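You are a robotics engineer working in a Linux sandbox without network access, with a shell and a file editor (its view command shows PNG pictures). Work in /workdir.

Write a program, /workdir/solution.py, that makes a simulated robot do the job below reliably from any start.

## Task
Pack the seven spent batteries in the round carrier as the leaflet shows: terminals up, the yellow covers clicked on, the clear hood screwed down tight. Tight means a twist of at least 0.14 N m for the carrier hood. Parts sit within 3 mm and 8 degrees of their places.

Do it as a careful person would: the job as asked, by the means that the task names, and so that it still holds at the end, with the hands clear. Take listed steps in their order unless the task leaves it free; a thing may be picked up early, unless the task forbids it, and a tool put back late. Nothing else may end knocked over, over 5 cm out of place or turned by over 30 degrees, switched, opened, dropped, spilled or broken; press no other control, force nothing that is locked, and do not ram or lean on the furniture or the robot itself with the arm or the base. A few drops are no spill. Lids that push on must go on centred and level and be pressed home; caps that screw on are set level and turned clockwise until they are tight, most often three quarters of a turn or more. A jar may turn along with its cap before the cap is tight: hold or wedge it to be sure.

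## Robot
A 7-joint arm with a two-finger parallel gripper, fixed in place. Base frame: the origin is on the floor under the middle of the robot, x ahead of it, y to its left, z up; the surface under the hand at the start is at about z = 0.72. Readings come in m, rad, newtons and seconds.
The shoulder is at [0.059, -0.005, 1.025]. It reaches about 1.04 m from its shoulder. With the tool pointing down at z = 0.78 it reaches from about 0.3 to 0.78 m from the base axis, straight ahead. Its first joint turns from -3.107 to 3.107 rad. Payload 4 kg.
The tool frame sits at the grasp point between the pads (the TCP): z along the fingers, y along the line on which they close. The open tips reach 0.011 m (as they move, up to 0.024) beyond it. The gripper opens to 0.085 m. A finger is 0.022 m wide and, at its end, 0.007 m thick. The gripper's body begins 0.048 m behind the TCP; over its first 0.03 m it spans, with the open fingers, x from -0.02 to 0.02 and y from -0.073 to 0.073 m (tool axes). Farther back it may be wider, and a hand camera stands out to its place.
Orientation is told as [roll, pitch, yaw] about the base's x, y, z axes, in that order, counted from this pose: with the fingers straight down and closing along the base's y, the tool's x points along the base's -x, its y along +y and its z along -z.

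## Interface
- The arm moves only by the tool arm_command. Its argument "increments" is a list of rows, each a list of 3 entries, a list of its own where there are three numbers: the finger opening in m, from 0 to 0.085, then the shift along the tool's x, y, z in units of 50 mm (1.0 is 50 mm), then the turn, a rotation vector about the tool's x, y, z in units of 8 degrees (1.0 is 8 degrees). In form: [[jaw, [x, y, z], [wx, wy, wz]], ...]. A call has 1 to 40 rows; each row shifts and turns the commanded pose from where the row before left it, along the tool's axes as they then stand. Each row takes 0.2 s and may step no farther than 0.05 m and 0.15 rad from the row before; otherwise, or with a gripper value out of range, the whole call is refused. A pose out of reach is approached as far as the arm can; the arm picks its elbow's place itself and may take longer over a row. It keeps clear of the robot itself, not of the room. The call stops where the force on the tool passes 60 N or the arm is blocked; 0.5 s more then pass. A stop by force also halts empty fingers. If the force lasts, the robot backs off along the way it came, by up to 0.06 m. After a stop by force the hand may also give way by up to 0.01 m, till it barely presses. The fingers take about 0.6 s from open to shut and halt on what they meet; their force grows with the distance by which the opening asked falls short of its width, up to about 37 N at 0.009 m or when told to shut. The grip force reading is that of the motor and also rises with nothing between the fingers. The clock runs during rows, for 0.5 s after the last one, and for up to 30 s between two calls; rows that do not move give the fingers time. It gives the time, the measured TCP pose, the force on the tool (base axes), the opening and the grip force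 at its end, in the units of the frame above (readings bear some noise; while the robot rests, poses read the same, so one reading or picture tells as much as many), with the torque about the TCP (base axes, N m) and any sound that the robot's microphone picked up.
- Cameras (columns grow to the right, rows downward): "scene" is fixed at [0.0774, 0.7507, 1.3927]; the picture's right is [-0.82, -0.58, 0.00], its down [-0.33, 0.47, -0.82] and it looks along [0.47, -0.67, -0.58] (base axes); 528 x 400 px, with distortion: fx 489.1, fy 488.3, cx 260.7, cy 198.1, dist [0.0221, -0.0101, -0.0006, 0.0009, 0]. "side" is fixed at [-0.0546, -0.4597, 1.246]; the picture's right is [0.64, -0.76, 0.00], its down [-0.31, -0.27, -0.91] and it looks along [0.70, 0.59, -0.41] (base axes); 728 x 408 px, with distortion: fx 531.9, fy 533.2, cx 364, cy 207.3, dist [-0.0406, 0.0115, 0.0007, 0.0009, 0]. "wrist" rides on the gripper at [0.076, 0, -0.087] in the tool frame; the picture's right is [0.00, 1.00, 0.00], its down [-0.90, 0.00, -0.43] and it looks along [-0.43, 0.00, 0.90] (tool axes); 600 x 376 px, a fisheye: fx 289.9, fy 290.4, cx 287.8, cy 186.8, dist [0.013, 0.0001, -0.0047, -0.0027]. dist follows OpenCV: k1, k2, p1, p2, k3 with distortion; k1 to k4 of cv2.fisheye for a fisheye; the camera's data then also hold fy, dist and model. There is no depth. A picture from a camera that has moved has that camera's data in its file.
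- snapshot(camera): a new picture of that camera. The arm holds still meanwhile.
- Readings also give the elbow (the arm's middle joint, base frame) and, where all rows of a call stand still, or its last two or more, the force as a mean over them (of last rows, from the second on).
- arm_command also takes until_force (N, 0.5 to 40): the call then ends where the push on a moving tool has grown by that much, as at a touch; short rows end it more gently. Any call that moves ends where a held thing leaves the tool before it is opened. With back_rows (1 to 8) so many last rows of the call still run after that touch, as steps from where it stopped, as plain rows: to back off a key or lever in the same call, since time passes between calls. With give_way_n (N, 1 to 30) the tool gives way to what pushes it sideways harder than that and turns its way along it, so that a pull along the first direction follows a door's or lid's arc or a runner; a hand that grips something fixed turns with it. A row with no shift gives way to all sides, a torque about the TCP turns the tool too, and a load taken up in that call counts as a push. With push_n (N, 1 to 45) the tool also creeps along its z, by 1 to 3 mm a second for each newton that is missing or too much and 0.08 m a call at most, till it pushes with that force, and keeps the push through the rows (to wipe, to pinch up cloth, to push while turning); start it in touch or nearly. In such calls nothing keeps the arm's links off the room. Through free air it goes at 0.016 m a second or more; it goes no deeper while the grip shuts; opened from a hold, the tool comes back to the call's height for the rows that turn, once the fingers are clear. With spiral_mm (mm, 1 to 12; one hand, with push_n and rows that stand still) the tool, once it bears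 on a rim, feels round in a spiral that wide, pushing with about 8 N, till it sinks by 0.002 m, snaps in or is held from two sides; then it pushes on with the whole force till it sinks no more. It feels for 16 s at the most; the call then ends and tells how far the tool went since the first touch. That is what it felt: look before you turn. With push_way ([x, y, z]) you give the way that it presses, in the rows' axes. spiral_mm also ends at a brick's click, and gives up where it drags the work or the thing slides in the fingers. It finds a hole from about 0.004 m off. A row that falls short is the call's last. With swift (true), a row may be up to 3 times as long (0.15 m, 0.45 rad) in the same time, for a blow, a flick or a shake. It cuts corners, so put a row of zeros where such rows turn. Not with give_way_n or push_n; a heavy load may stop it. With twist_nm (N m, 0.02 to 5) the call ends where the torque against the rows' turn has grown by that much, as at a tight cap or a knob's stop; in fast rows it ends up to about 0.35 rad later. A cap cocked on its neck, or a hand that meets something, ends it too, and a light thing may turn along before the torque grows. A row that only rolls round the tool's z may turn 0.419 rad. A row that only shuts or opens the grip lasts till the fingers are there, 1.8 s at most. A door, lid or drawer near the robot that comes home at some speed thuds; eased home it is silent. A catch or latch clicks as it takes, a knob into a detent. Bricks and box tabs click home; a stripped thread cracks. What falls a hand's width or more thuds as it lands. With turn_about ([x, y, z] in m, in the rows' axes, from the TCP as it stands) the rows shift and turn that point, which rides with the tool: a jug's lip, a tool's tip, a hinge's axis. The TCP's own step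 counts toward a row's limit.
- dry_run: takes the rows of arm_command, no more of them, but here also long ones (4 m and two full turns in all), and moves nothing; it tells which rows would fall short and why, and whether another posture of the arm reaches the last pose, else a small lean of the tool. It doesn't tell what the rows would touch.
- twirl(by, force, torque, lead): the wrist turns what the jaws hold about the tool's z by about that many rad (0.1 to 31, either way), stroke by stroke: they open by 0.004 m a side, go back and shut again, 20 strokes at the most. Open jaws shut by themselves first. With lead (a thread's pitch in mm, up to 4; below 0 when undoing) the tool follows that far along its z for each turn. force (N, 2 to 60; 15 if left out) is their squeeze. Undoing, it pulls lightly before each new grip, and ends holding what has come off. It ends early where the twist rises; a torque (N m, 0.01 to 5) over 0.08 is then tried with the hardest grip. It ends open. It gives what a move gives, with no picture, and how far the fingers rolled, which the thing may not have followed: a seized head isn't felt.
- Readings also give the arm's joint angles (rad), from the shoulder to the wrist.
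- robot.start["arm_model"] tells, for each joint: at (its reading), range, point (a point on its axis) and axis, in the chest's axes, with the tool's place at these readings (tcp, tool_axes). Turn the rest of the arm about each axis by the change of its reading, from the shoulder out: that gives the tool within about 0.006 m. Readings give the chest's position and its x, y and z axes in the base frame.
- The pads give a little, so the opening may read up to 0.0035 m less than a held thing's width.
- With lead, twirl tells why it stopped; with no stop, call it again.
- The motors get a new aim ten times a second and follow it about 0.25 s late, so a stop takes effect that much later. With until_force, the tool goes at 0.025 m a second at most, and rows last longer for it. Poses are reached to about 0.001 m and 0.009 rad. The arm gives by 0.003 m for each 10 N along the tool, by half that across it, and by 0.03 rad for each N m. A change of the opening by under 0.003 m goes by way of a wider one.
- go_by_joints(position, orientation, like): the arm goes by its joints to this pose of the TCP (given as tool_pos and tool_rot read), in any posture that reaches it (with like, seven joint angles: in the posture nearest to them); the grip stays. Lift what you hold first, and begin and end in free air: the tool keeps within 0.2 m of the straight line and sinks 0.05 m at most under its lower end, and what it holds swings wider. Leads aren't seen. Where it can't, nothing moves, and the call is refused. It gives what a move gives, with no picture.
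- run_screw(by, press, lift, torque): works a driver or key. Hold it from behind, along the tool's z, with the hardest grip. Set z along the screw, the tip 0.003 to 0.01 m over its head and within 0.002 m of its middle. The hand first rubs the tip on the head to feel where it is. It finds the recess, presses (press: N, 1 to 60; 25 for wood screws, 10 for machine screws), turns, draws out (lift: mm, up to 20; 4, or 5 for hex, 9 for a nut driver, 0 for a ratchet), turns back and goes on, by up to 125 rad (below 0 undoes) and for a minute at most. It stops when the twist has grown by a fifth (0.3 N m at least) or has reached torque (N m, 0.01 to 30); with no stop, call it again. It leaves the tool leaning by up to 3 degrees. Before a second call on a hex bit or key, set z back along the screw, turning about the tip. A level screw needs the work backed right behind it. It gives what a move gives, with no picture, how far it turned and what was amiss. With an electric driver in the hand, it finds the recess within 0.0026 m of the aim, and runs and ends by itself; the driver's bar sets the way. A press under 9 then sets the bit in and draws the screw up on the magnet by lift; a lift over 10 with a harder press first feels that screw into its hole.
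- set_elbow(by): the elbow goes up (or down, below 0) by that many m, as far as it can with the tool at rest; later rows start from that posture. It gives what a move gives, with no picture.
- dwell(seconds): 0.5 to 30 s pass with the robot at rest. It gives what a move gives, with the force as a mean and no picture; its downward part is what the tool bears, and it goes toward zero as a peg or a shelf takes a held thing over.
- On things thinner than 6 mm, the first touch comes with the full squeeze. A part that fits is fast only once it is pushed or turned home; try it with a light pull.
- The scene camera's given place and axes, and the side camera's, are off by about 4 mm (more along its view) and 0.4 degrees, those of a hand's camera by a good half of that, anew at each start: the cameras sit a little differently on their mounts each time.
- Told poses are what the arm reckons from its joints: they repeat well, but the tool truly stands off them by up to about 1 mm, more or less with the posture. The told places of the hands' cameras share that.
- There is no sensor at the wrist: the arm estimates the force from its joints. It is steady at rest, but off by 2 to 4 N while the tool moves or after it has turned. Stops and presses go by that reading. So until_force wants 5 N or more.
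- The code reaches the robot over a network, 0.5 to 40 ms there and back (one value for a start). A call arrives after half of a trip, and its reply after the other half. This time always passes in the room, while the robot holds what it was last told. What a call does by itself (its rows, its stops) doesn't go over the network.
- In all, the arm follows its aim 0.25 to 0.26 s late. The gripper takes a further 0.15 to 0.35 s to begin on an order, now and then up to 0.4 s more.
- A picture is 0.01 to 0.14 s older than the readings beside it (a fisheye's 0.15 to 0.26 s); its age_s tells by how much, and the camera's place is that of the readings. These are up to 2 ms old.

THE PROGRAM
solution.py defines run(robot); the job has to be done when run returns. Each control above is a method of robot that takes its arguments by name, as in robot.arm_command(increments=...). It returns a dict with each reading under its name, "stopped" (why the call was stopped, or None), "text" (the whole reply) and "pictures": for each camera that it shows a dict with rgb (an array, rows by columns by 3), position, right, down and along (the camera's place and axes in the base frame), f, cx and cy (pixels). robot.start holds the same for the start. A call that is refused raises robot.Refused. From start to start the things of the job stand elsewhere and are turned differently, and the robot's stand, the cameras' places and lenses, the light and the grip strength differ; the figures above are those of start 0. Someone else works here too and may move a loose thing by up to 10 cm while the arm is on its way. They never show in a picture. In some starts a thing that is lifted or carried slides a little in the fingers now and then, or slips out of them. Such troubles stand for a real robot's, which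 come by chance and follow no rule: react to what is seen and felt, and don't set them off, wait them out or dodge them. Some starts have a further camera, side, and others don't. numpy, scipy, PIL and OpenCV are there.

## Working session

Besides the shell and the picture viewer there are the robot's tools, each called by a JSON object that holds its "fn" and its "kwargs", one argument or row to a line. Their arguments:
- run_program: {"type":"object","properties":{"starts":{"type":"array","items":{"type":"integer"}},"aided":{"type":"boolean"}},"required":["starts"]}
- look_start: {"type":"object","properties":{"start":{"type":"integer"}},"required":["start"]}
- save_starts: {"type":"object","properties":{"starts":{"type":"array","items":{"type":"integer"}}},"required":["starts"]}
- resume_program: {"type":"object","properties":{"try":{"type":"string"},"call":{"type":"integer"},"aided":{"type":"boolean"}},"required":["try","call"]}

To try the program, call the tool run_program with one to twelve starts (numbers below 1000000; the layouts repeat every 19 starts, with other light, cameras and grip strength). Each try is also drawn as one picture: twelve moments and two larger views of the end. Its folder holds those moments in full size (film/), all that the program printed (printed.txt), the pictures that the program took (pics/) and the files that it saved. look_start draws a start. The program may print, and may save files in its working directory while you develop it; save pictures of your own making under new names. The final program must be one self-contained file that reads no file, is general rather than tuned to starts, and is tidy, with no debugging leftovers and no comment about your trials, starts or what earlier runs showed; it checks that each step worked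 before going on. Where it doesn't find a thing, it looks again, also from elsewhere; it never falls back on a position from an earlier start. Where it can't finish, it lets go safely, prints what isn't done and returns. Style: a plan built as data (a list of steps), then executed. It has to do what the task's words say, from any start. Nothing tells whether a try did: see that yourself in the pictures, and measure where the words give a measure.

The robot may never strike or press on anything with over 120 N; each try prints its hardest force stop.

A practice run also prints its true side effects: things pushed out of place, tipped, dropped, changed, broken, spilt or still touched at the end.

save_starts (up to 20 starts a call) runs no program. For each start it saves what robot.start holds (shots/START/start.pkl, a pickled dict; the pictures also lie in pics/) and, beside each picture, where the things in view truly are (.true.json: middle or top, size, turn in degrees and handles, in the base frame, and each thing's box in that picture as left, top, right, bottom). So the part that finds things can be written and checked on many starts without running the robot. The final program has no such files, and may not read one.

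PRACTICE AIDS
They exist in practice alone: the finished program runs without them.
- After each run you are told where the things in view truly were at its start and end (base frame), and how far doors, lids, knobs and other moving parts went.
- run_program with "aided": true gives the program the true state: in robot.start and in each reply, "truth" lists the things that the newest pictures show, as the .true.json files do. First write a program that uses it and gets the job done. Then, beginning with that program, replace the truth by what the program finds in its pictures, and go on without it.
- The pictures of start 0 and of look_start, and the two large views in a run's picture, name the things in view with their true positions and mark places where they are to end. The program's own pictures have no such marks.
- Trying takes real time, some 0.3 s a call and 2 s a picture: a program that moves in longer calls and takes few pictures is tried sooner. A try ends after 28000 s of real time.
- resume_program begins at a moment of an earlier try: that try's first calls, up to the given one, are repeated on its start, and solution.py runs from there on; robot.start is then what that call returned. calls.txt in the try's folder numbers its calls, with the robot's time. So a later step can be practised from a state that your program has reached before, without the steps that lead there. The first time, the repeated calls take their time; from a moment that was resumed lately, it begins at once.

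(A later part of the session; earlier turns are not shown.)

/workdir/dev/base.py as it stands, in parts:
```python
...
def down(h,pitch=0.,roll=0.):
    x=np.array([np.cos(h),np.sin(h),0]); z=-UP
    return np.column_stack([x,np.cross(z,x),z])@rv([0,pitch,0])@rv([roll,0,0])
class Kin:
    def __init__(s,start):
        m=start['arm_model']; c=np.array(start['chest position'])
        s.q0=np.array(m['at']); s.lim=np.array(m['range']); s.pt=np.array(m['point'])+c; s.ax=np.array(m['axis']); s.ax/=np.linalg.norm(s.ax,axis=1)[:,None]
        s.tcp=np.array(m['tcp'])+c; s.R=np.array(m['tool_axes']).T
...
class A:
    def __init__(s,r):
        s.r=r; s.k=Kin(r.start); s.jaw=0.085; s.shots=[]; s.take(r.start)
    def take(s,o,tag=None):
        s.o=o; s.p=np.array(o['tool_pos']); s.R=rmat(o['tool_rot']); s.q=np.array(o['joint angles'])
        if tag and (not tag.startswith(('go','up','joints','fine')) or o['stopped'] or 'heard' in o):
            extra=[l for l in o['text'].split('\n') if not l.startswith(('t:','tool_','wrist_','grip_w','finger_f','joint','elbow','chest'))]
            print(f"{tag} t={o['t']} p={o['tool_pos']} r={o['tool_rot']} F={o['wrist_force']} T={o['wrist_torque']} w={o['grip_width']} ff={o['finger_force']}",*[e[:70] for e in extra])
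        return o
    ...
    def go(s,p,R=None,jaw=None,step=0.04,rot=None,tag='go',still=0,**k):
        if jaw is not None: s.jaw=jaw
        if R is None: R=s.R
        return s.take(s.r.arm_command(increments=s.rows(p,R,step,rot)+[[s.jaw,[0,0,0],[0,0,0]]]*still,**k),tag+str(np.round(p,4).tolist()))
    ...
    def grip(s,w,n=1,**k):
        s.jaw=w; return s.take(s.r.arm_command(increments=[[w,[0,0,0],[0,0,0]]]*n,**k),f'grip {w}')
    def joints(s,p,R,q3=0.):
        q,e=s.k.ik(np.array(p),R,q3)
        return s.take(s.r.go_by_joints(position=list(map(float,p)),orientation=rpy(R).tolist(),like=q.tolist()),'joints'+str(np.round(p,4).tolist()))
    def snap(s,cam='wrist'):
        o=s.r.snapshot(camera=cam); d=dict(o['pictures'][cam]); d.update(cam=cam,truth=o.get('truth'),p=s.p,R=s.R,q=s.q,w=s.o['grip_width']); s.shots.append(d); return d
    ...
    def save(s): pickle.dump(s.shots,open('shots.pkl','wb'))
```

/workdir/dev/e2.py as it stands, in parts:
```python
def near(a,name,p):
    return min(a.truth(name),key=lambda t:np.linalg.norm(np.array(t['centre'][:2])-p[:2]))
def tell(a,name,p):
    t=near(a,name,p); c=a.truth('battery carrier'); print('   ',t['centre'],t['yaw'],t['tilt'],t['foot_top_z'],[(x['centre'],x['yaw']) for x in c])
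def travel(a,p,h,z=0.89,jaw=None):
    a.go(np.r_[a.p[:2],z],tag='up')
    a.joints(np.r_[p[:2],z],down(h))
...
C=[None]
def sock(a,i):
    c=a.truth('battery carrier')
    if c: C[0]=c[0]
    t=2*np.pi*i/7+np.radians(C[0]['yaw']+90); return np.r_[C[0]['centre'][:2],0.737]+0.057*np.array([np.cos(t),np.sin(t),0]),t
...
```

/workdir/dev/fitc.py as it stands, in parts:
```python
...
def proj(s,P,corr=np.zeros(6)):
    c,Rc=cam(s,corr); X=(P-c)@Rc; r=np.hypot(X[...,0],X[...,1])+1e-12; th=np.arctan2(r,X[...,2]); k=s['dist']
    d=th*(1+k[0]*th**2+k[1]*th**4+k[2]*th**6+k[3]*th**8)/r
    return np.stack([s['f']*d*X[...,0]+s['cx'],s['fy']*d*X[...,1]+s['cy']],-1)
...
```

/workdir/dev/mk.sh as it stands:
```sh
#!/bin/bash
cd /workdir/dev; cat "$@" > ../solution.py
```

```bash
cd /workdir; head -16 runs/006_start0/printed.txt | cut -c1-250;  python3 -c "
import pickle,cv2,numpy as np
s=pickle.load(open('runs/006_start0/shots.pkl','rb'))
print(len(s))
ims=[o['rgb'][::-1,::-1,::-1] for o in s]
ims=[ims[i] for i in (1,3,5,7,9,11,13,15,17,19,21,23)]
cv2.imwrite('v/a.png',np.vstack([np.hstack(ims[i:i+3]) for i in range(0,12,3)]))
"
```

```text
grip 0.0 t=9.9 p=[0.5367, -0.0149, 0.7839] r=[-0.005, 0.002, 0.542] F=[0.0, 0.8, -0.8] T=[-0.16, -0.07, 0.03] w=0.0333 ff=36.7 mean force: [-0.38, 1.03, -0.74]
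hover[0.5836, 0.1553, 0.816] t=16.2 p=[0.5836, 0.1552, 0.8157] r=[0.005, 0.0, 0.452] F=[-0.5, -0.4, -0.2] T=[0.23, -0.17, 0.08] w=0.0333 ff=36.7 mean force: [-0.59, -0.49, -0.37]
large battery [0.58364477 0.15526863 0.792     ]
    [0.583, 0.155, 0.792] 139.0 1 [0.761, 0.823] [([0.635, 0.18, 0.779], -90.0)]
touch[0.5836, 0.1553, 0.788] t=18.9 p=[0.5837, 0.155, 0.7939] r=[-0.002, 0.0, 0.452] F=[1.0, 2.4, 0.0] T=[-0.47, 0.03, 0.09] w=0.0333 ff=36.7 stopped in row 10: the force on the tool changed by as much as was ask
    [0.583, 0.155, 0.77] 138.0 0 [0.739, 0.801] [([0.635, 0.18, 0.779], -90.0)]
push t=20.6 p=[0.584, 0.1551, 0.7938] r=[-0.004, 0.002, 0.452] F=[-1.2, 1.4, 7.2] T=[-0.48, 0.13, 0.04] w=0.0333 ff=36.6 mean force: [-0.74, 1.65, 5.95]
push t=22.3 p=[0.5843, 0.1552, 0.7939] r=[-0.004, 0.0, 0.452] F=[-3.7, 0.8, 13.5] T=[-0.51, 0.19, -0.01] w=0.0333 ff=37.2 mean force: [-3.47, 0.76, 12.82]
push t=24.0 p=[0.5847, 0.1554, 0.7938] r=[-0.003, -0.005, 0.452] F=[-6.1, -0.4, 24.6] T=[-0.56, 0.17, -0.01] w=0.0333 ff=36.8 mean force: [-5.7, 0.42, 22.16]
    [0.584, 0.155, 0.77] 138.0 0 [0.739, 0.8] [([0.635, 0.18, 0.779], -90.0)]
grip 0.041 t=26.3 p=[0.5846, 0.1554, 0.7939] r=[-0.003, -0.005, 0.452] F=[0.0, 2.6, -0.4] T=[-0.48, -0.06, -0.08] w=0.0413 ff=0.1 mean force: [0.11, 2.52, -0.35]
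    [0.584, 0.155, 0.77] 138.0 0 [0.739, 0.8] [([0.635, 0.18, 0.779], -90.0)]
grip 0.0 t=34.2 p=[0.6504, -0.0888, 0.7768] r=[-0.004, -0.005, 0.541] F=[-0.5, 0.9, 0.4] T=[-0.45, -0.03, -0.11] w=0.0255 ff=37.2 mean force: [-0.39, 1.1, 0.37]
hover[0.6725, 0.1354, 0.809] t=43.5 p=[0.6738, 0.1353, 0.809] r=[-0.002, 0.003, 2.248] F=[-0.9, 1.4, -0.9] T=[-0.09, -0.36, -0.29] w=0.0255 ff=36.4 mean force: [-1.13, 1.37, -1.11]
medium battery [0.67253892 0.13543561 0.785     ]
    [0.674, 0.135, 0.786] 152.0 1 [0.761, 0.811] [([0.635, 0.18, 0.779], -90.0)]
25
```

View /workdir/v/a.png

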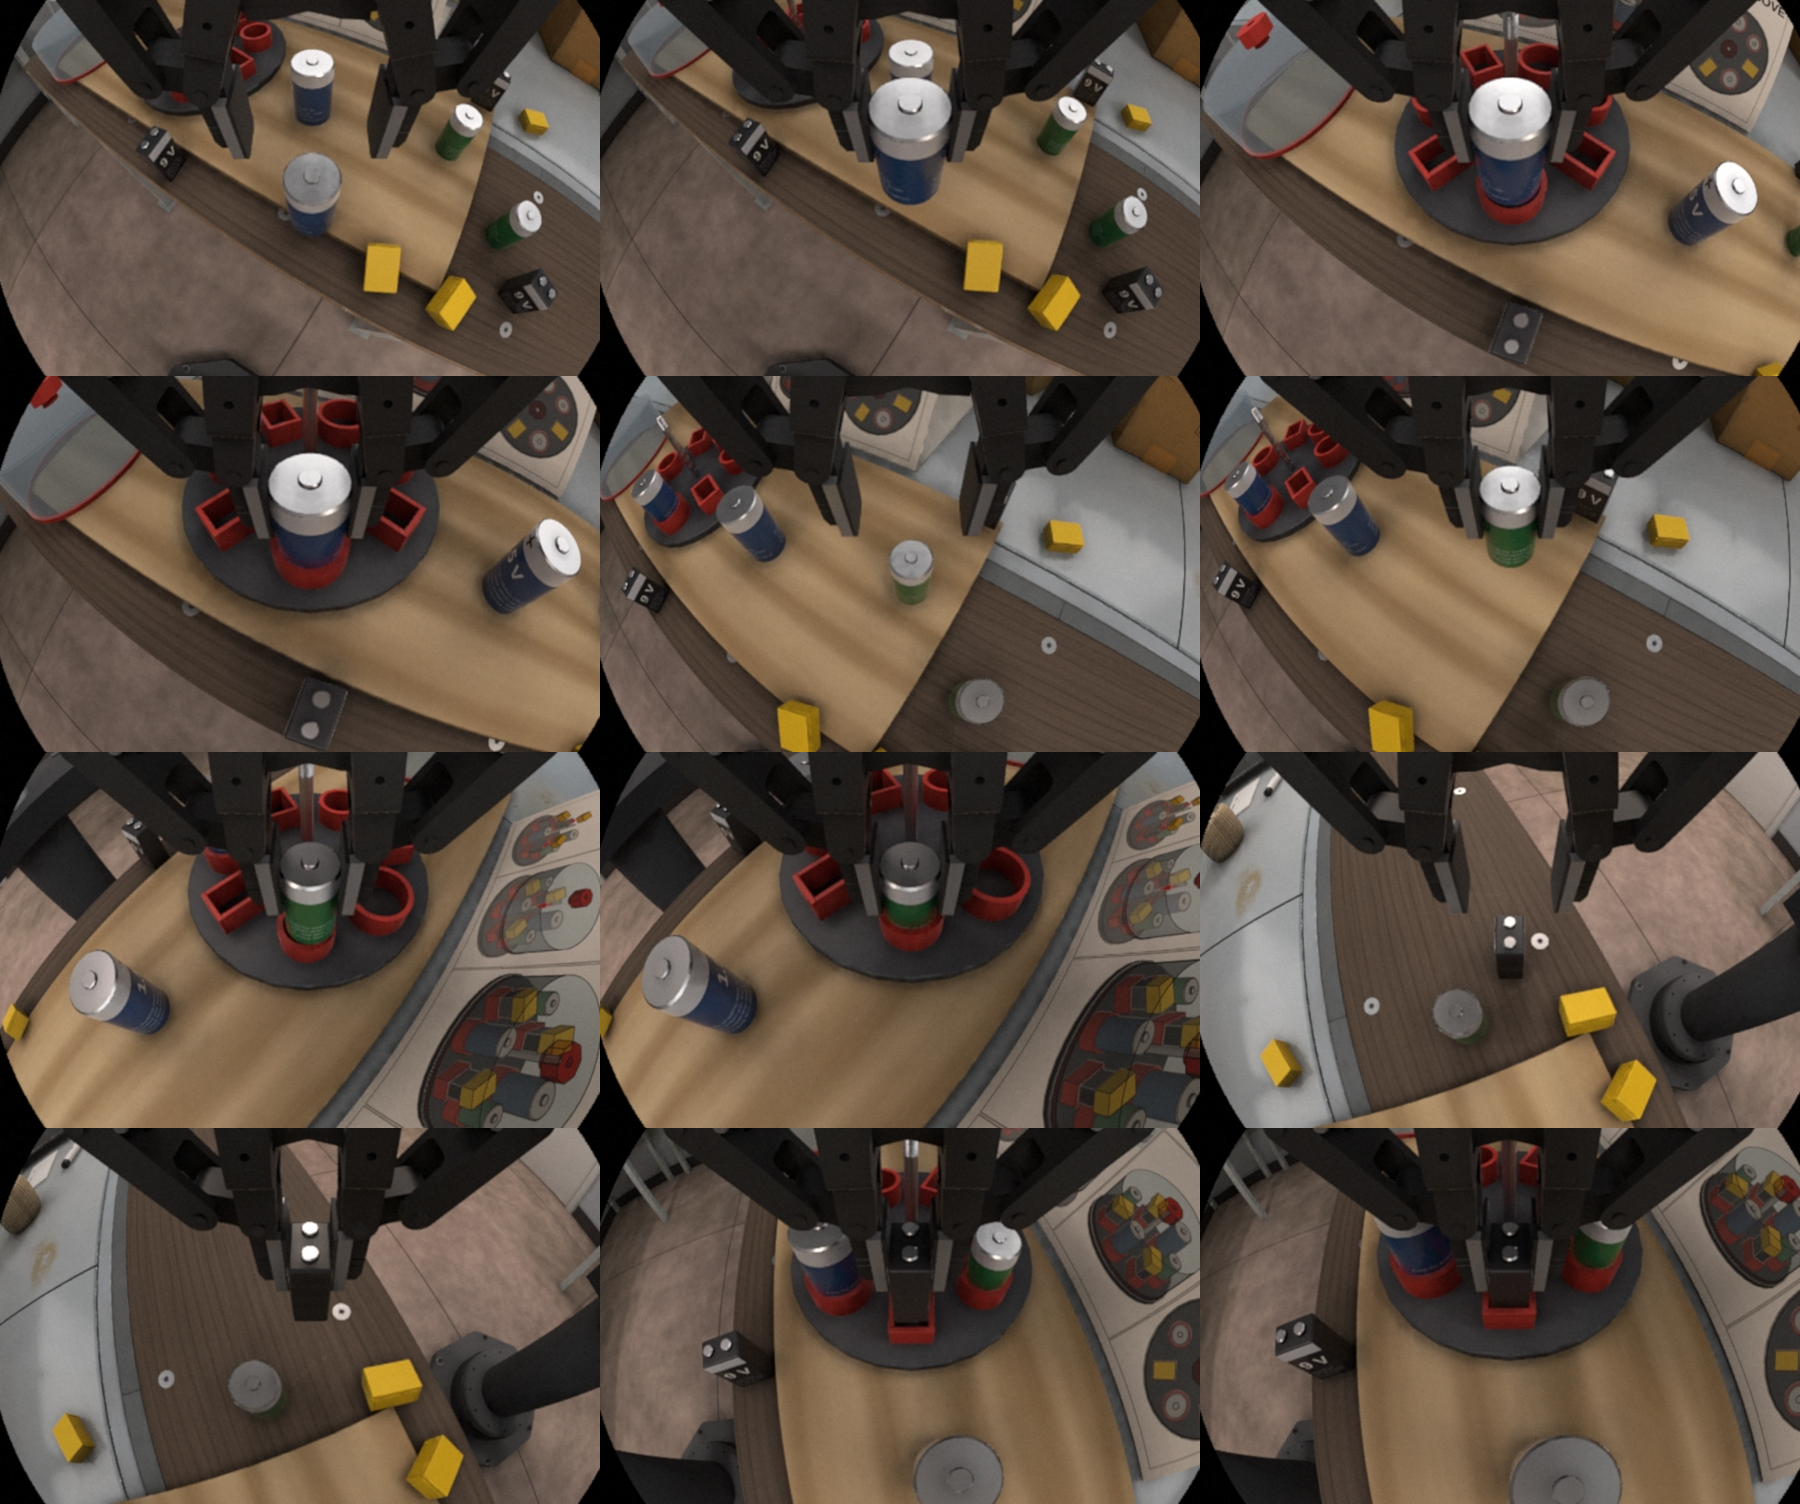

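```bash
cd /workdir/dev; cat > t1.py <<'E'
from fitc import *
S=pickle.load(open('../runs/002_start0/shots.pkl','rb'))
out=[]
for i in (8,0,6):
    s=S[i]['pictures']['wrist']; k=6
    im=cv2.resize(s['rgb'][:,:,::-1],None,fx=k,fy=k,interpolation=cv2.INTER_CUBIC)
    t=np.radians(-165+22.5+45*np.arange(8)); r=0.015/np.cos(np.pi/8)
    for z in (0.829,0.811):
        P=np.column_stack([0.595+r*np.cos(t),0.421+r*np.sin(t),0*t+z]); uv=proj(s,P)*k+k/2-.5
        cv2.polylines(im,[uv.astype(np.int32)],True,(0,255,0),1)
    c=uv.mean(0).astype(int); im=cv2.copyMakeBorder(im,0,0,0,300,0)
    out.append(im[c[1]-280:c[1]+280,c[0]-280:c[0]+280][::-1,::-1])
cv2.imwrite('../v/a.png',np.hstack(out))
E
python3 t1.py; python3 - <<'E'
import pickle
d=pickle.load(open('/workdir/shots/0/start.pkl','rb'))
open('/workdir/dev/am.py','w').write('AM='+repr({'arm_model':d['arm_model'],'chest position':d['chest position']})+'\n')
E
sed -i "s/s.k=Kin(r.start)/s.k=Kin(r.start if 'arm_model' in r.start else AM)/" base.py; tail -3 ../runs/006_start0/calls.txt
```

```text
71 91.2 s arm_command
72 92.5 s arm_command
73 92.5 s snapshot
```

View /workdir/v/a.png

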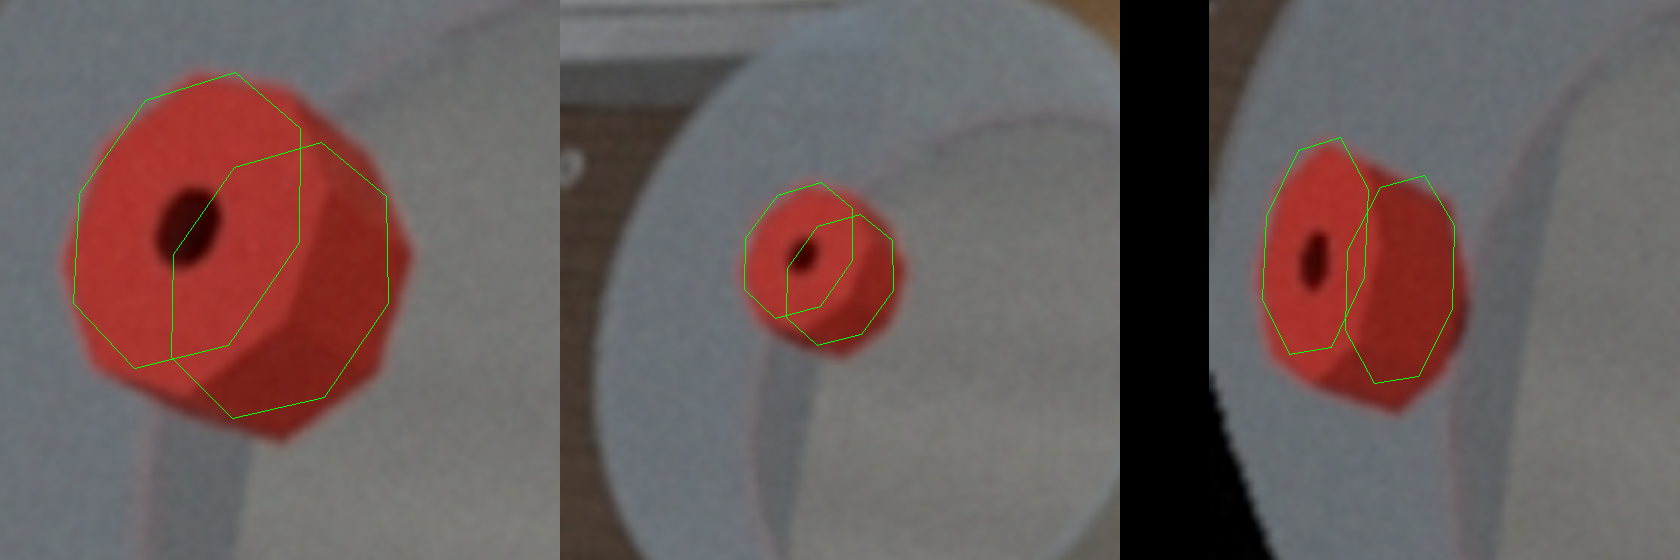

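```bash
cd /workdir/dev; sed -n '1,/^def run/p' e2.py | sed '$d' > e2h.py; cat > e3.py <<'E'
def run(robot):
    print(list(robot.start))
    a=A(robot); a.jaw=0.03; C[0]=dict(centre=[0.635,0.18,0.779],yaw=-90); a.go(a.p+[0,0,0.03]); a.snap(); a.go(a.p)
    try:
        t=near(a,'terminal cover',np.array([0.757,-0.178])); p=np.array([0.757,-0.178,0.747]); h=np.radians(116)
        a.joints([0.74,-0.178,0.88],down(h)); a.go(p+[0,0,0.05],down(h),jaw=0.045,still=2); a.snap(); a.go(p,down(h),still=1); a.grip(0.0); a.snap()
        a.go(p+[-0.01,0,0.1],still=2); a.snap()
        name='terminal cover'
        p,h=sock(a,5); p=p+[0,0,0.05+0.027]
        travel(a,p,h); a.snap(); a.go(p+[0,0,0.005],down(h),still=1); a.go(p+[0,0,0.005],down(h),still=2,tag='hover'); a.snap(); tell(a,name,p)
        a.go(p-[0,0,0.02],down(h),step=0.003,until_force=6,tag='touch'); a.snap(); tell(a,name,p)
        for f in (4,8,12,16,22):
            a.take(a.r.arm_command(increments=[[0.0,[0,0,0],[0,0,0]]]*6,push_n=f),'push')
        a.snap(); tell(a,name,p)
        a.go(a.p+[0,0,0.008],step=0.002,until_force=5,tag='pull',still=0); a.snap(); tell(a,name,p)
        a.grip(0.03); a.go(a.p+[0,0,0.06],still=2); a.snap(); tell(a,name,p)
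        name='carrier hood'; p=np.array([0.595,0.421,0.8385]); h=np.radians(-165+22.5+45)
        a.go(np.r_[a.p[:2],0.9],jaw=0.055); a.joints([0.58,0.41,0.9],down(h)); a.snap(); a.go(p,down(h),still=1); a.go(p,down(h),still=1); a.grip(0.0); a.snap()
        a.go(p+[-0.01,-0.01,0.115],still=2,tag='lift'); a.snap(); tell(a,name,p)
        p=np.array([0.635,0.18,0.953]); a.go(p,down(h),still=2); a.snap(); p[2]=0.875; a.go(p,down(h),still=2); a.go(p,down(h),still=2,tag='hover'); a.snap(); tell(a,name,p)
        p[2]=0.84; a.go(p,down(h),step=0.003,until_force=6,tag='touch'); a.snap(); tell(a,name,p); a.snap('side')
    finally: a.save()
E
./mk.sh am.py base.py e2h.py e3.py
```

```text
(no output)
```

{"fn": "resume_program", "kwargs": {
  "try": "runs/006_start0",
  "call": 72,
  "aided": true
}}

```text
start 0: the program ran to its end; ended at 159 s after 47 calls; force stops 0; side effects: bat hood is still touched; picture: runs/007_start0/film.png
truly, at the start (base frame, m): large battery middle [0.536, -0.015, 0.76], turned 144.0 degrees; block battery middle [0.557, -0.193, 0.744], turned 67.0 degrees; medium battery middle [0.601, -0.161, 0.745], turned 98.0 degrees; block battery middle [0.511, 0.117, 0.744], turned -174.0 degrees; large battery middle [0.62, 0.035, 0.76], turned -174.0 degrees; block battery middle [0.736, -0.108, 0.753], turned 89.0 degrees; medium battery middle [0.65, -0.088, 0.754], turned 54.0 degrees; terminal cover middle [0.757, -0.178, 0.728], turned -64.0 degrees; terminal cover middle [0.525, -0.078, 0.735], turned 27.0 degrees; terminal cover middle [0.527, -0.137, 0.732], turned 167.0 degrees; carrier hood middle [0.595, 0.421, 0.779], turned -165.0 degrees
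truly, at the end (base frame, m): large battery middle [0.584, 0.155, 0.77], turned 139.0 degrees; block battery middle [0.622, 0.124, 0.763], turned -103.0 degrees; medium battery middle [0.601, -0.161, 0.745], turned 98.0 degrees; block battery middle [0.511, 0.117, 0.744], turned -174.0 degrees; large battery middle [0.62, 0.035, 0.76], turned -174.0 degrees; block battery middle [0.736, -0.108, 0.753], turned 90.0 degrees; medium battery middle [0.672, 0.136, 0.764], turned 152.0 degrees; terminal cover middle [0.622, 0.124, 0.784], turned 77.0 degrees; terminal cover middle [0.525, -0.078, 0.735], turned 27.0 degrees; terminal cover middle [0.527, -0.137, 0.732], turned 167.0 degrees; carrier hood middle [0.636, 0.18, 0.794], turned -165.0 degrees; battery carrier middle [0.636, 0.18, 0.779], turned -90.0 degrees; battery board middle [0.635, 0.18, 0.724], turned -90.0 degrees; leaflet middle [0.85, 0.18, 0.853], turned -90.0 degrees; green-marked carton middle [0.983, 0.311, 0.821], turned -93.0 degrees; green-marked carton top front flap middle [0.983, 0.311, 0.956], turned to -1.0 degrees (shut 90.0, open 0.0)
truly, parts that move: green-marked carton top front flap turns from 90 (shut) to 0 (open) degrees: -1 at the start, -1 to -1 on the way, -1 at the end; green-marked carton tape length turns from 0 (shut) to 165 (open) degrees: -90 at the start, -90 to -90 on the way, -90 at the end; plain carton top front flap turns from 90 (shut) to 0 (open) degrees: 2 at the start, 2 to 2 on the way, 2 at the end; plain carton tape length turns from 0 (shut) to 165 (open) degrees: -90 at the start, -90 to -90 on the way, -90 at the end; small carton top front flap turns from 90 (shut) to 0 (open) degrees: 48.2 at the start, 48.2 to 48.2 on the way, 48.2 at the end; small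 carton tape length turns from 0 (shut) to 165 (open) degrees: -90 at the start, -90 to -90 on the way, -90 at the end; small carton top left flap turns from 90 (shut) to 0 (open) degrees: -12 at the start, -12 to -12 on the way, -12 at the end; small carton far side panel turns from 0 (shut) to 88 (open) degrees: 0 at the start, 0 to 0 on the way, 0 at the end
ap stopped in row 9: the force on the tool changed by as much as was aske
    [0.622, 0.124, 0.784] 77.0 0 [0.776, 0.792] [([0.635, 0.18, 0.779], -90.0)]
push t=132.7 p=[0.6225, 0.1246, 0.8031] r=[-0.002, 0.0, 1.345] F=[-0.5, 1.0, 4.0] T=[0.27, -0.1, 0.14] w=0.0224 ff=37.0 mean force: [-0.61, 0.94, 3.61]
push t=134.4 p=[0.6228, 0.1246, 0.803] r=[-0.002, 0.002, 1.344] F=[-1.8, 0.8, 7.5] T=[0.26, -0.11, 0.16] w=0.0224 ff=37.2 mean force: [-1.59, 0.69, 7.26]
push t=136.1 p=[0.623, 0.1246, 0.8029] r=[-0.003, 0.002, 1.344] F=[-2.6, -0.4, 12.1] T=[0.2, -0.05, 0.18] w=0.0224 ff=36.8 mean force: [-2.53, -0.43, 11.47]
push t=137.8 p=[0.6235, 0.1247, 0.8028] r=[-0.002, 0.004, 1.344] F=[-4.1, -0.1, 15.4] T=[0.05, -0.03, 0.15] w=0.0224 ff=36.5 mean force: [-3.92, -0.44, 15.31]
push t=139.5 p=[0.6237, 0.1247, 0.8027] r=[-0.002, 0.004, 1.346] F=[-7.1, -0.4, 23.3] T=[-0.05, 0.11, 0.15] w=0.0224 ff=36.8 mean force: [-6.32, -0.24, 21.35]
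    [0.623, 0.124, 0.783] 77.0 0 [0.775, 0.792] [([0.636, 0.18, 0.779], -90.0)]
pull[0.6237, 0.1247, 0.8107] t=140.5 p=[0.623, 0.1246, 0.803] r=[-0.002, 0.002, 1.346] F=[0.6, 1.7, 0.2] T=[0.17, -0.12, 0.02] w=0.0224 ff=36.9 stopped in row 2: the force on the tool changed by as much as was aske
    [0.623, 0.124, 0.784] 77.0 0 [0.776, 0.792] [([0.636, 0.18, 0.779], -90.0)]
grip 0.03 t=141.6 p=[0.6222, 0.1241, 0.8029] r=[0.003, 0.007, 1.346] F=[0.6, 0.0, -0.3] T=[0.11, 0.2, -0.05] w=0.0304 ff=0.2 mean force: [0.86, 0.9, -0.06]
    [0.622, 0.124, 0.784] 77.0 0 [0.776, 0.792] [([0.636, 0.18, 0.779], -90.0)]
grip 0.0 t=150.0 p=[0.5949, 0.4211, 0.839] r=[-0.002, 0.0, 1.443] F=[3.0, 0.5, 0.1] T=[0.01, 0.39, -0.04] w=0.0333 ff=37.2 mean force: [2.11, 0.9, 0.14]
lift[0.585, 0.411, 0.9535] t=151.5 p=[0.585, 0.411, 0.9536] r=[-0.002, 0.0, 1.443] F=[2.9, -1.0, -2.8] T=[0.21, 0.35, 0.06] w=0.0333 ff=36.9 mean force: [2.69, -0.94, -1.9]
    [0.585, 0.411, 0.894] -165.0 0 [0.843, 0.944] [([0.636, 0.18, 0.779], -90.0)]
hover[0.635, 0.18, 0.875] t=156.1 p=[0.6351, 0.1801, 0.875] r=[-0.003, 0.0, 1.44] F=[1.6, 0.6, -0.8] T=[0.0, 0.18, -0.02] w=0.0333 ff=36.8 mean force: [1.43, 0.75, -0.92]
    [0.635, 0.18, 0.815] -165.0 0 [0.764, 0.865] [([0.636, 0.18, 0.779], -90.0)]
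touch[0.635, 0.18, 0.84] t=158.6 p=[0.6357, 0.1803, 0.8544] r=[-0.002, 0.0, 1.438] F=[1.4, -1.4, -3.3] T=[0.34, 0.06, -0.01] w=0.0333 ff=37.4 stopped in row 10: the force on the tool changed by as much as was ask
    [0.636, 0.18, 0.794] -165.0 0 [0.744, 0.844] [([0.636, 0.18, 0.779], -90.0)]
```

```bash
cd /workdir; head -8 runs/007_start0/printed.txt | cut -c1-260; tail -4 runs/007_start0/calls.txt; cd dev; cat > e4.py <<'E'
def run(robot):
    a=A(robot); a.jaw=0.0; name='carrier hood'; p=a.p.copy()
    try:
        for k in range(5):
            print(a.q, a.o["joints allow a turn about the tool's z of"] if "joints allow a turn about the tool's z of" in a.o else '')
            o=a.take(robot.twirl(by=3.14,force=30,torque=0.25,lead=2.0),'twirl'); print(o['text'].split('chest axes')[1][55:400]); a.snap(); tell(a,name,p)
    finally: a.save()
E
./mk.sh am.py base.py e2h.py e4.py
```

```text
['stopped', 'text', 't', 'tool_pos', 'tool_rot', 'wrist_force', 'mean force', 'wrist_torque', 'grip_width', 'finger_force', 'joint angles', 'elbow', "joints allow a turn about the tool's z of", 'chest position', 'chest axes', 'truth', 'pictures', 'arm_model']
grip 0.0 t=111.1 p=[0.7572, -0.1787, 0.7476] r=[-0.002, 0.002, -1.117] F=[-0.7, 0.1, -2.2] T=[-0.09, -0.06, 0.12] w=0.0224 ff=36.7 mean force: [-0.85, 0.04, -1.71]
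hover[0.6223, 0.1244, 0.819] t=128.7 p=[0.6224, 0.1249, 0.8189] r=[-0.007, -0.004, 1.344] F=[-1.1, -0.3, -2.7] T=[0.02, -0.17, 0.0] w=0.0224 ff=36.7 mean force: [-0.79, -0.18, -2.62]
    [0.622, 0.124, 0.8] 77.0 1 [0.791, 0.808] [([0.635, 0.18, 0.779], -90.0)]
touch[0.6223, 0.1244, 0.794] t=131.0 p=[0.6227, 0.1248, 0.8031] r=[-0.002, 0.003, 1.344] F=[-0.5, 0.0, 1.2] T=[0.08, -0.17, 0.16] w=0.0224 ff=36.7 heard: snap stopped in row 9: the force on the tool changed by as much as was aske
    [0.622, 0.124, 0.784] 77.0 0 [0.776, 0.792] [([0.635, 0.18, 0.779], -90.0)]
push t=132.7 p=[0.6225, 0.1246, 0.8031] r=[-0.002, 0.0, 1.345] F=[-0.5, 1.0, 4.0] T=[0.27, -0.1, 0.14] w=0.0224 ff=37.0 mean force: [-0.61, 0.94, 3.61]
push t=134.4 p=[0.6228, 0.1246, 0.803] r=[-0.002, 0.002, 1.344] F=[-1.8, 0.8, 7.5] T=[0.26, -0.11, 0.16] w=0.0224 ff=37.2 mean force: [-1.59, 0.69, 7.26]
116 156.1 s snapshot
117 158.6 s arm_command
118 158.6 s snapshot
119 158.6 s snapshot
```

{"fn": "resume_program", "kwargs": {
  "try": "runs/007_start0",
  "call": 117,
  "aided": true
}}

```text
start 0: the program ran to its end; ended at 279 s after 10 calls; force stops 0; side effects: none; picture: runs/008_start0/film.png
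truly, at the start (base frame, m): large battery middle [0.536, -0.015, 0.76], turned 144.0 degrees; block battery middle [0.557, -0.193, 0.744], turned 67.0 degrees; medium battery middle [0.601, -0.161, 0.745], turned 98.0 degrees; block battery middle [0.511, 0.117, 0.744], turned -174.0 degrees; large battery middle [0.62, 0.035, 0.76], turned -174.0 degrees; block battery middle [0.736, -0.108, 0.753], turned 89.0 degrees; medium battery middle [0.65, -0.088, 0.754], turned 54.0 degrees; terminal cover middle [0.757, -0.178, 0.728], turned -64.0 degrees; terminal cover middle [0.525, -0.078, 0.735], turned 27.0 degrees; terminal cover middle [0.527, -0.137, 0.732], turned 167.0 degrees; carrier hood middle [0.595, 0.421, 0.779], turned -165.0 degrees
truly, at the end (base frame, m): large battery middle [0.584, 0.155, 0.77], turned 139.0 degrees; block battery middle [0.622, 0.124, 0.763], turned -103.0 degrees; medium battery middle [0.601, -0.161, 0.745], turned 98.0 degrees; block battery middle [0.511, 0.117, 0.744], turned -174.0 degrees; large battery middle [0.62, 0.035, 0.76], turned -174.0 degrees; block battery middle [0.736, -0.108, 0.753], turned 90.0 degrees; medium battery middle [0.672, 0.135, 0.764], turned 152.0 degrees; terminal cover middle [0.622, 0.124, 0.784], turned 77.0 degrees; terminal cover middle [0.524, -0.078, 0.735], turned 26.0 degrees; terminal cover middle [0.526, -0.137, 0.732], turned 167.0 degrees; carrier hood middle [0.635, 0.18, 0.791], turned 15.0 degrees; battery carrier middle [0.635, 0.18, 0.779], turned -90.0 degrees; battery board middle [0.635, 0.18, 0.724], turned -90.0 degrees; leaflet middle [0.85, 0.18, 0.853], turned -90.0 degrees; green-marked carton middle [0.983, 0.311, 0.821], turned -93.0 degrees; green-marked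 carton top front flap middle [0.983, 0.311, 0.956], turned to -1.0 degrees (shut 90.0, open 0.0)
truly, parts that move: small carton top front flap turns from 90 (shut) to 0 (open) degrees: 48.2 at the start, 48.2 to 48.2 on the way, 48.2 at the end; small carton tape length turns from 0 (shut) to 165 (open) degrees: -90 at the start, -90 to -90 on the way, -90 at the end; small carton top left flap turns from 90 (shut) to 0 (open) degrees: -12 at the start, -12 to -12 on the way, -12 at the end; small carton far side panel turns from 0 (shut) to 88 (open) degrees: 0 at the start, 0 to 0 on the way, 0 at the end; plain carton tape length turns from 0 (shut) to 165 (open) degrees: -90 at the start, -90 to -90 on the way, -90 at the end; plain carton top front flap turns from 90 (shut) to 0 (open) degrees: 2 at the start, 2 to 2 on the way, 2 at the end; red carton top front flap turns from 90 (shut) to 0 (open) degrees: -52.8 at the start, -52.8 to -52.8 on the way, -52.8 at the end; green-marked carton top front flap turns from 90 (shut) to 0 (open) degrees: -1 at the start, -1 to -1 on the way, -1 at the end
[ 0.319  0.859  0.037  1.157 -0.031  1.124 -1.984] [1.571, -5.585]
twirl t=176.0 p=[0.635, 0.1797, 0.8538] r=[-0.003, 0.002, 0.393] F=[0.7, 1.3, -1.2] T=[-0.41, 0.18, 0.03] w=0.0511 ff=0.1 mean force: [0.49, 1.39, -1.26] fingers rolled: 3.142 strokes: 2
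ingers rolled: 3.142
strokes: 2
    [0.635, 0.18, 0.794] 15.0 0 [0.744, 0.844] [([0.635, 0.18, 0.779], -90.0)]
[ 0.52   0.887  0.463  1.168 -0.382  1.171 -2.808] 
twirl t=201.5 p=[0.6351, 0.1796, 0.8533] r=[0.006, 0.002, 0.387] F=[0.1, 1.8, -3.3] T=[-0.41, 0.15, 0.12] w=0.0539 ff=0.0 mean force: [-0.07, 2.01, -3.13] fingers rolled: 3.142 strokes: 3
ingers rolled: 3.142
strokes: 3
    [0.635, 0.18, 0.793] -165.0 0 [0.743, 0.843] [([0.635, 0.18, 0.779], -90.0)]
[ 0.534  0.894  0.504  1.169 -0.424  1.18  -2.786] 
twirl t=227.6 p=[0.6356, 0.1797, 0.8534] r=[-0.002, 0.0, 0.386] F=[0.7, 0.7, -1.9] T=[-0.27, 0.27, -0.01] w=0.0539 ff=0.0 mean force: [0.74, 0.58, -1.84] fingers rolled: 3.142 strokes: 3
ingers rolled: 3.142
strokes: 3
    [0.635, 0.18, 0.792] 15.0 0 [0.742, 0.842] [([0.635, 0.18, 0.779], -90.0)]
[ 0.553  0.901  0.539  1.171 -0.449  1.183 -2.773] 
twirl t=253.3 p=[0.635, 0.1796, 0.8529] r=[0.002, -0.003, 0.377] F=[0.4, 0.0, -1.4] T=[-0.12, 0.29, 0.17] w=0.0539 ff=0.0 mean force: [0.4, -0.06, -1.46] fingers rolled: 3.142 strokes: 3
ingers rolled: 3.142
strokes: 3
    [0.635, 0.18, 0.792] -165.0 0 [0.742, 0.842] [([0.635, 0.18, 0.779], -90.0)]
[ 0.564  0.901  0.564  1.18  -0.473  1.183 -2.765] 
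twirl t=278.8 p=[0.6348, 0.1796, 0.8522] r=[0.002, -0.002, 0.373] F=[0.8, 2.4, -2.6] T=[-0.49, 0.35, 0.06] w=0.0542 ff=0.0 mean force: [0.59, 2.11, -2.6] fingers rolled: 3.142 strokes: 3
ingers rolled: 3.142
strokes: 3
    [0.635, 0.18, 0.791] 15.0 0 [0.741, 0.841] [([0.635, 0.18, 0.779], -90.0)]
```

```bash
cd /workdir; cat runs/008_start0/printed.txt | cut -c1-420 | head -12
```

```text
[ 0.319  0.859  0.037  1.157 -0.031  1.124 -1.984] [1.571, -5.585]
twirl t=176.0 p=[0.635, 0.1797, 0.8538] r=[-0.003, 0.002, 0.393] F=[0.7, 1.3, -1.2] T=[-0.41, 0.18, 0.03] w=0.0511 ff=0.1 mean force: [0.49, 1.39, -1.26] fingers rolled: 3.142 strokes: 2
ingers rolled: 3.142
strokes: 2
    [0.635, 0.18, 0.794] 15.0 0 [0.744, 0.844] [([0.635, 0.18, 0.779], -90.0)]
[ 0.52   0.887  0.463  1.168 -0.382  1.171 -2.808] 
twirl t=201.5 p=[0.6351, 0.1796, 0.8533] r=[0.006, 0.002, 0.387] F=[0.1, 1.8, -3.3] T=[-0.41, 0.15, 0.12] w=0.0539 ff=0.0 mean force: [-0.07, 2.01, -3.13] fingers rolled: 3.142 strokes: 3
ingers rolled: 3.142
strokes: 3
    [0.635, 0.18, 0.793] -165.0 0 [0.743, 0.843] [([0.635, 0.18, 0.779], -90.0)]
[ 0.534  0.894  0.504  1.169 -0.424  1.18  -2.786] 
twirl t=227.6 p=[0.6356, 0.1797, 0.8534] r=[-0.002, 0.0, 0.386] F=[0.7, 0.7, -1.9] T=[-0.27, 0.27, -0.01] w=0.0539 ff=0.0 mean force: [0.74, 0.58, -1.84] fingers rolled: 3.142 strokes: 3
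```

```bash
cd /workdir; tail -2 runs/008_start0/calls.txt; cd dev; cat > e4.py <<'E'
def roll(a,ang,step,jaw,tag,**k):
    n=int(np.ceil(abs(ang)/step)); a.jaw=jaw
    o=a.take(a.r.arm_command(increments=[[jaw,[0,0,0],[0,0,ang/n/np.radians(8)]]]*n,**k),tag); print('   q',a.q.round(2)); return o
def run(robot):
    a=A(robot); a.jaw=0.055; name='carrier hood'; p=np.array([0.635,0.18,0.85]); t0=time.time()
    try:
        h=np.radians(15+22.5+135-45); a.joints(p,down(h)); a.go(p,down(h)); print(a.q)
        for k in range(3):
            a.grip(0.0)
            o=roll(a,np.radians(270),0.4,0.0,'turn',push_n=5,twist_nm=0.2); tell(a,name,p); print(time.time()-t0)
            if o['stopped']: break
            a.grip(0.05); roll(a,-np.radians(270),0.4,0.05,'back')
        a.snap(); tell(a,name,p)
        for k in range(12):
            roll(a,0.05,0.025,0.0,'more',push_n=10)
            if k%3==2: a.snap(); tell(a,name,p)
    finally: a.save()
E
./mk.sh am.py base.py e2h.py e4.py
```

```text
126 278.8 s twirl
127 278.8 s snapshot
```

{"fn": "resume_program", "kwargs": {
  "try": "runs/008_start0",
  "call": 126,
  "aided": true
}}

```text
start 0: the program ran to its end; ended at 338 s after 29 calls; force stops 0; side effects: bat hood is still touched; picture: runs/009_start0/film.png
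truly, at the start (base frame, m): large battery middle [0.536, -0.015, 0.76], turned 144.0 degrees; block battery middle [0.557, -0.193, 0.744], turned 67.0 degrees; medium battery middle [0.601, -0.161, 0.745], turned 98.0 degrees; block battery middle [0.511, 0.117, 0.744], turned -174.0 degrees; large battery middle [0.62, 0.035, 0.76], turned -174.0 degrees; block battery middle [0.736, -0.108, 0.753], turned 89.0 degrees; medium battery middle [0.65, -0.088, 0.754], turned 54.0 degrees; terminal cover middle [0.757, -0.178, 0.728], turned -64.0 degrees; terminal cover middle [0.525, -0.078, 0.735], turned 27.0 degrees; terminal cover middle [0.527, -0.137, 0.732], turned 167.0 degrees; carrier hood middle [0.595, 0.421, 0.779], turned -165.0 degrees
truly, at the end (base frame, m): large battery middle [0.584, 0.156, 0.77], turned 138.0 degrees; block battery middle [0.622, 0.124, 0.763], turned -104.0 degrees; medium battery middle [0.601, -0.161, 0.745], turned 98.0 degrees; block battery middle [0.511, 0.117, 0.744], turned -174.0 degrees; large battery middle [0.62, 0.035, 0.76], turned -175.0 degrees; block battery middle [0.736, -0.108, 0.753], turned 89.0 degrees; medium battery middle [0.671, 0.135, 0.764], turned 151.0 degrees; terminal cover middle [0.622, 0.124, 0.784], turned 76.0 degrees; terminal cover middle [0.524, -0.078, 0.735], turned 26.0 degrees; terminal cover middle [0.526, -0.137, 0.732], turned 167.0 degrees; carrier hood middle [0.636, 0.18, 0.789], turned -166.0 degrees; battery carrier middle [0.636, 0.18, 0.779], turned -91.0 degrees; battery board middle [0.635, 0.18, 0.724], turned -90.0 degrees; leaflet middle [0.85, 0.18, 0.853], turned -90.0 degrees; green-marked carton middle [0.983, 0.311, 0.821], turned -93.0 degrees; green-marked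 carton tape length middle [0.981, 0.311, 0.729], turned to -90.0 degrees (shut 0.0, open 165.0)
truly, parts that move: green-marked carton top front flap turns from 90 (shut) to 0 (open) degrees: -1 at the start, -1 to -1 on the way, -1 at the end; green-marked carton tape length turns from 0 (shut) to 165 (open) degrees: -90 at the start, -90 to -90 on the way, -90 at the end
1.0)]
55.11275935173035
    [0.635, 0.18, 0.789] -166.0 0 [0.739, 0.839] [([0.635, 0.18, 0.779], -91.0)]
more t=328.4 p=[0.6351, 0.1807, 0.8411] r=[0.002, -0.002, -0.953] F=[-3.4, -2.3, 10.6] T=[-0.06, 0.28, 1.13] w=0.0333 ff=36.2
   q [-0.1   1.09 -1.    1.15  0.88  1.32  1.37]
more t=329.3 p=[0.6355, 0.1802, 0.8408] r=[0.002, -0.004, -1.009] F=[-3.0, -2.8, 10.8] T=[-0.1, 0.34, 0.9] w=0.0339 ff=36.5
   q [-0.1   1.09 -0.99  1.15  0.87  1.31  1.32]
more t=330.2 p=[0.6355, 0.18, 0.8405] r=[0.002, 0.0, -1.058] F=[-2.5, -2.4, 9.6] T=[-0.16, 0.4, 0.73] w=0.0343 ff=36.9
   q [-0.09  1.09 -0.98  1.15  0.86  1.31  1.28]
    [0.636, 0.18, 0.789] -166.0 0 [0.739, 0.839] [([0.636, 0.18, 0.779], -91.0)]
more t=331.1 p=[0.6356, 0.1799, 0.8401] r=[0.004, -0.005, -1.105] F=[-2.9, -2.3, 9.9] T=[-0.16, 0.23, 0.78] w=0.0347 ff=36.4
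   q [-0.09  1.08 -0.97  1.15  0.86  1.3   1.23]
more t=332.0 p=[0.6357, 0.1797, 0.8397] r=[0.003, -0.002, -1.166] F=[-1.6, -1.1, 9.3] T=[-0.32, 0.42, 0.73] w=0.0353 ff=36.8
   q [-0.09  1.08 -0.96  1.15  0.85  1.3   1.18]
more t=332.9 p=[0.6357, 0.1796, 0.8393] r=[0.003, -0.007, -1.215] F=[-2.6, -2.1, 10.1] T=[-0.05, 0.21, 0.77] w=0.0357 ff=36.7
   q [-0.08  1.07 -0.94  1.15  0.84  1.29  1.13]
    [0.636, 0.18, 0.789] -166.0 0 [0.739, 0.839] [([0.636, 0.18, 0.779], -91.0)]
more t=333.9 p=[0.6356, 0.18, 0.839] r=[0.005, -0.002, -1.265] F=[-2.7, -1.9, 10.1] T=[-0.07, 0.22, 0.55] w=0.0357 ff=37.0
   q [-0.08  1.07 -0.94  1.15  0.83  1.28  1.08]
more t=334.8 p=[0.6356, 0.18, 0.8387] r=[0.005, -0.003, -1.318] F=[-1.1, -2.2, 9.8] T=[-0.08, 0.32, 0.47] w=0.036 ff=36.4
   q [-0.08  1.06 -0.92  1.15  0.82  1.28  1.04]
more t=335.7 p=[0.6358, 0.1798, 0.8386] r=[0.003, 0.0, -1.37] F=[-0.8, -1.7, 7.9] T=[-0.15, 0.22, 0.53] w=0.0357 ff=36.7
   q [-0.08  1.06 -0.92  1.15  0.81  1.27  0.99]
    [0.636, 0.18, 0.789] -166.0 0 [0.739, 0.839] [([0.636, 0.18, 0.779], -91.0)]
more t=336.6 p=[0.6358, 0.1799, 0.8382] r=[0.004, 0.002, -1.422] F=[-0.8, -1.9, 9.3] T=[-0.06, 0.23, 0.43] w=0.0357 ff=37.2
   q [-0.08  1.06 -0.9   1.15  0.8   1.27  0.94]
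more t=337.5 p=[0.6358, 0.1797, 0.8379] r=[0.005, -0.003, -1.476] F=[-0.8, -2.4, 8.7] T=[-0.02, 0.23, 0.44] w=0.0357 ff=36.9
   q [-0.07  1.05 -0.89  1.16  0.79  1.26  0.89]
more t=338.4 p=[0.6359, 0.1797, 0.8376] r=[0.005, 0.0, -1.527] F=[-1.5, -2.5, 10.6] T=[-0.03, 0.44, 0.35] w=0.0353 ff=37.2
   q [-0.07  1.05 -0.88  1.16  0.78  1.26  0.85]
    [0.636, 0.18, 0.789] -166.0 0 [0.739, 0.839] [([0.636, 0.18, 0.779], -91.0)]
```

```bash
cd /workdir; cat runs/009_start0/printed.txt | sed 's/mean force: [^]]*\]//' | cut -c1-220 | head -18
```

```text
[ 0.291  0.862 -0.016  1.169  0.009  1.105  1.92 ]
grip 0.0 t=295.6 p=[0.6352, 0.1802, 0.8496] r=[0.002, 0.002, -0.916] F=[-1.7, -1.0, -0.9] T=[-0.04, -0.13, 0.1] w=0.0333 ff=37.1 
turn t=303.2 p=[0.6353, 0.1795, 0.8487] r=[0.002, 0.002, 0.649] F=[-4.4, -0.9, 3.6] T=[-0.36, 0.13, 0.06] w=0.0333 ff=37.1
   q [ 0.71  1.01  0.95  1.18 -0.79  1.31 -2.31]
    [0.636, 0.18, 0.79] 105.0 0 [0.74, 0.84] [([0.636, 0.18, 0.779], -90.0)]
25.502298831939697
grip 0.05 t=304.8 p=[0.6353, 0.1795, 0.8487] r=[0.002, 0.002, 0.651] F=[-1.0, 0.4, -2.2] T=[-0.22, 0.08, 0.03] w=0.05 ff=0.0 
back t=309.4 p=[0.6362, 0.1795, 0.8459] r=[0.004, -0.002, -0.915] F=[0.3, 0.0, -2.0] T=[-0.08, 0.1, 0.11] w=0.05 ff=0.1
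   q [-0.1   1.08 -1.    1.14  0.87  1.32  1.42]
grip 0.0 t=311.0 p=[0.6354, 0.1799, 0.8461] r=[0.002, -0.002, -0.913] F=[0.2, -0.8, 0.0] T=[-0.02, 0.33, 0.18] w=0.0333 ff=36.6 
turn t=318.6 p=[0.6355, 0.1797, 0.8451] r=[0.0, 0.001, 0.663] F=[-2.5, 0.8, 5.0] T=[-0.37, 0.21, 0.28] w=0.0333 ff=36.8
   q [ 0.38  0.87  0.17  1.17 -0.14  1.11 -2.69]
    [0.636, 0.18, 0.789] -165.0 0 [0.739, 0.839] [([0.636, 0.18, 0.779], -90.0)]
46.68085050582886
grip 0.05 t=320.1 p=[0.6355, 0.1797, 0.8451] r=[0.0, 0.001, 0.663] F=[-0.1, 1.7, -1.8] T=[-0.41, 0.19, 0.09] w=0.05 ff=0.0 
back t=325.0 p=[0.6351, 0.18, 0.8413] r=[0.002, 0.002, -0.916] F=[-0.6, 0.4, -0.8] T=[-0.2, -0.09, -0.1] w=0.05 ff=0.0
   q [-0.11  1.1  -1.02  1.15  0.9   1.33  1.4 ]
grip 0.0 t=326.6 p=[0.6353, 0.1802, 0.8415] r=[0.002, 0.0, -0.916] F=[0.5, 1.2, -0.6] T=[-0.22, -0.09, -0.11] w=0.0333 ff=36.7 
```

```bash
cd /workdir; cat runs/009_start0/printed.txt | sed 's/mean force: [^]]*\]//' | cut -c1-260 | sed -n 19,22p
```

```text
turn t=327.5 p=[0.635, 0.1806, 0.8411] r=[0.002, -0.002, -0.941] F=[0.3, -0.3, -1.1] T=[0.02, 0.22, -0.26] w=0.0333 ff=36.5 stopped in row 1: the torque grew by the amount asked; the commanded p
   q [-0.1   1.09 -1.    1.15  0.89  1.32  1.38]
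    [0.635, 0.18, 0.789] -166.0 0 [0.739, 0.839] [([0.635, 0.18, 0.779], -91.0)]
55.11275935173035
```

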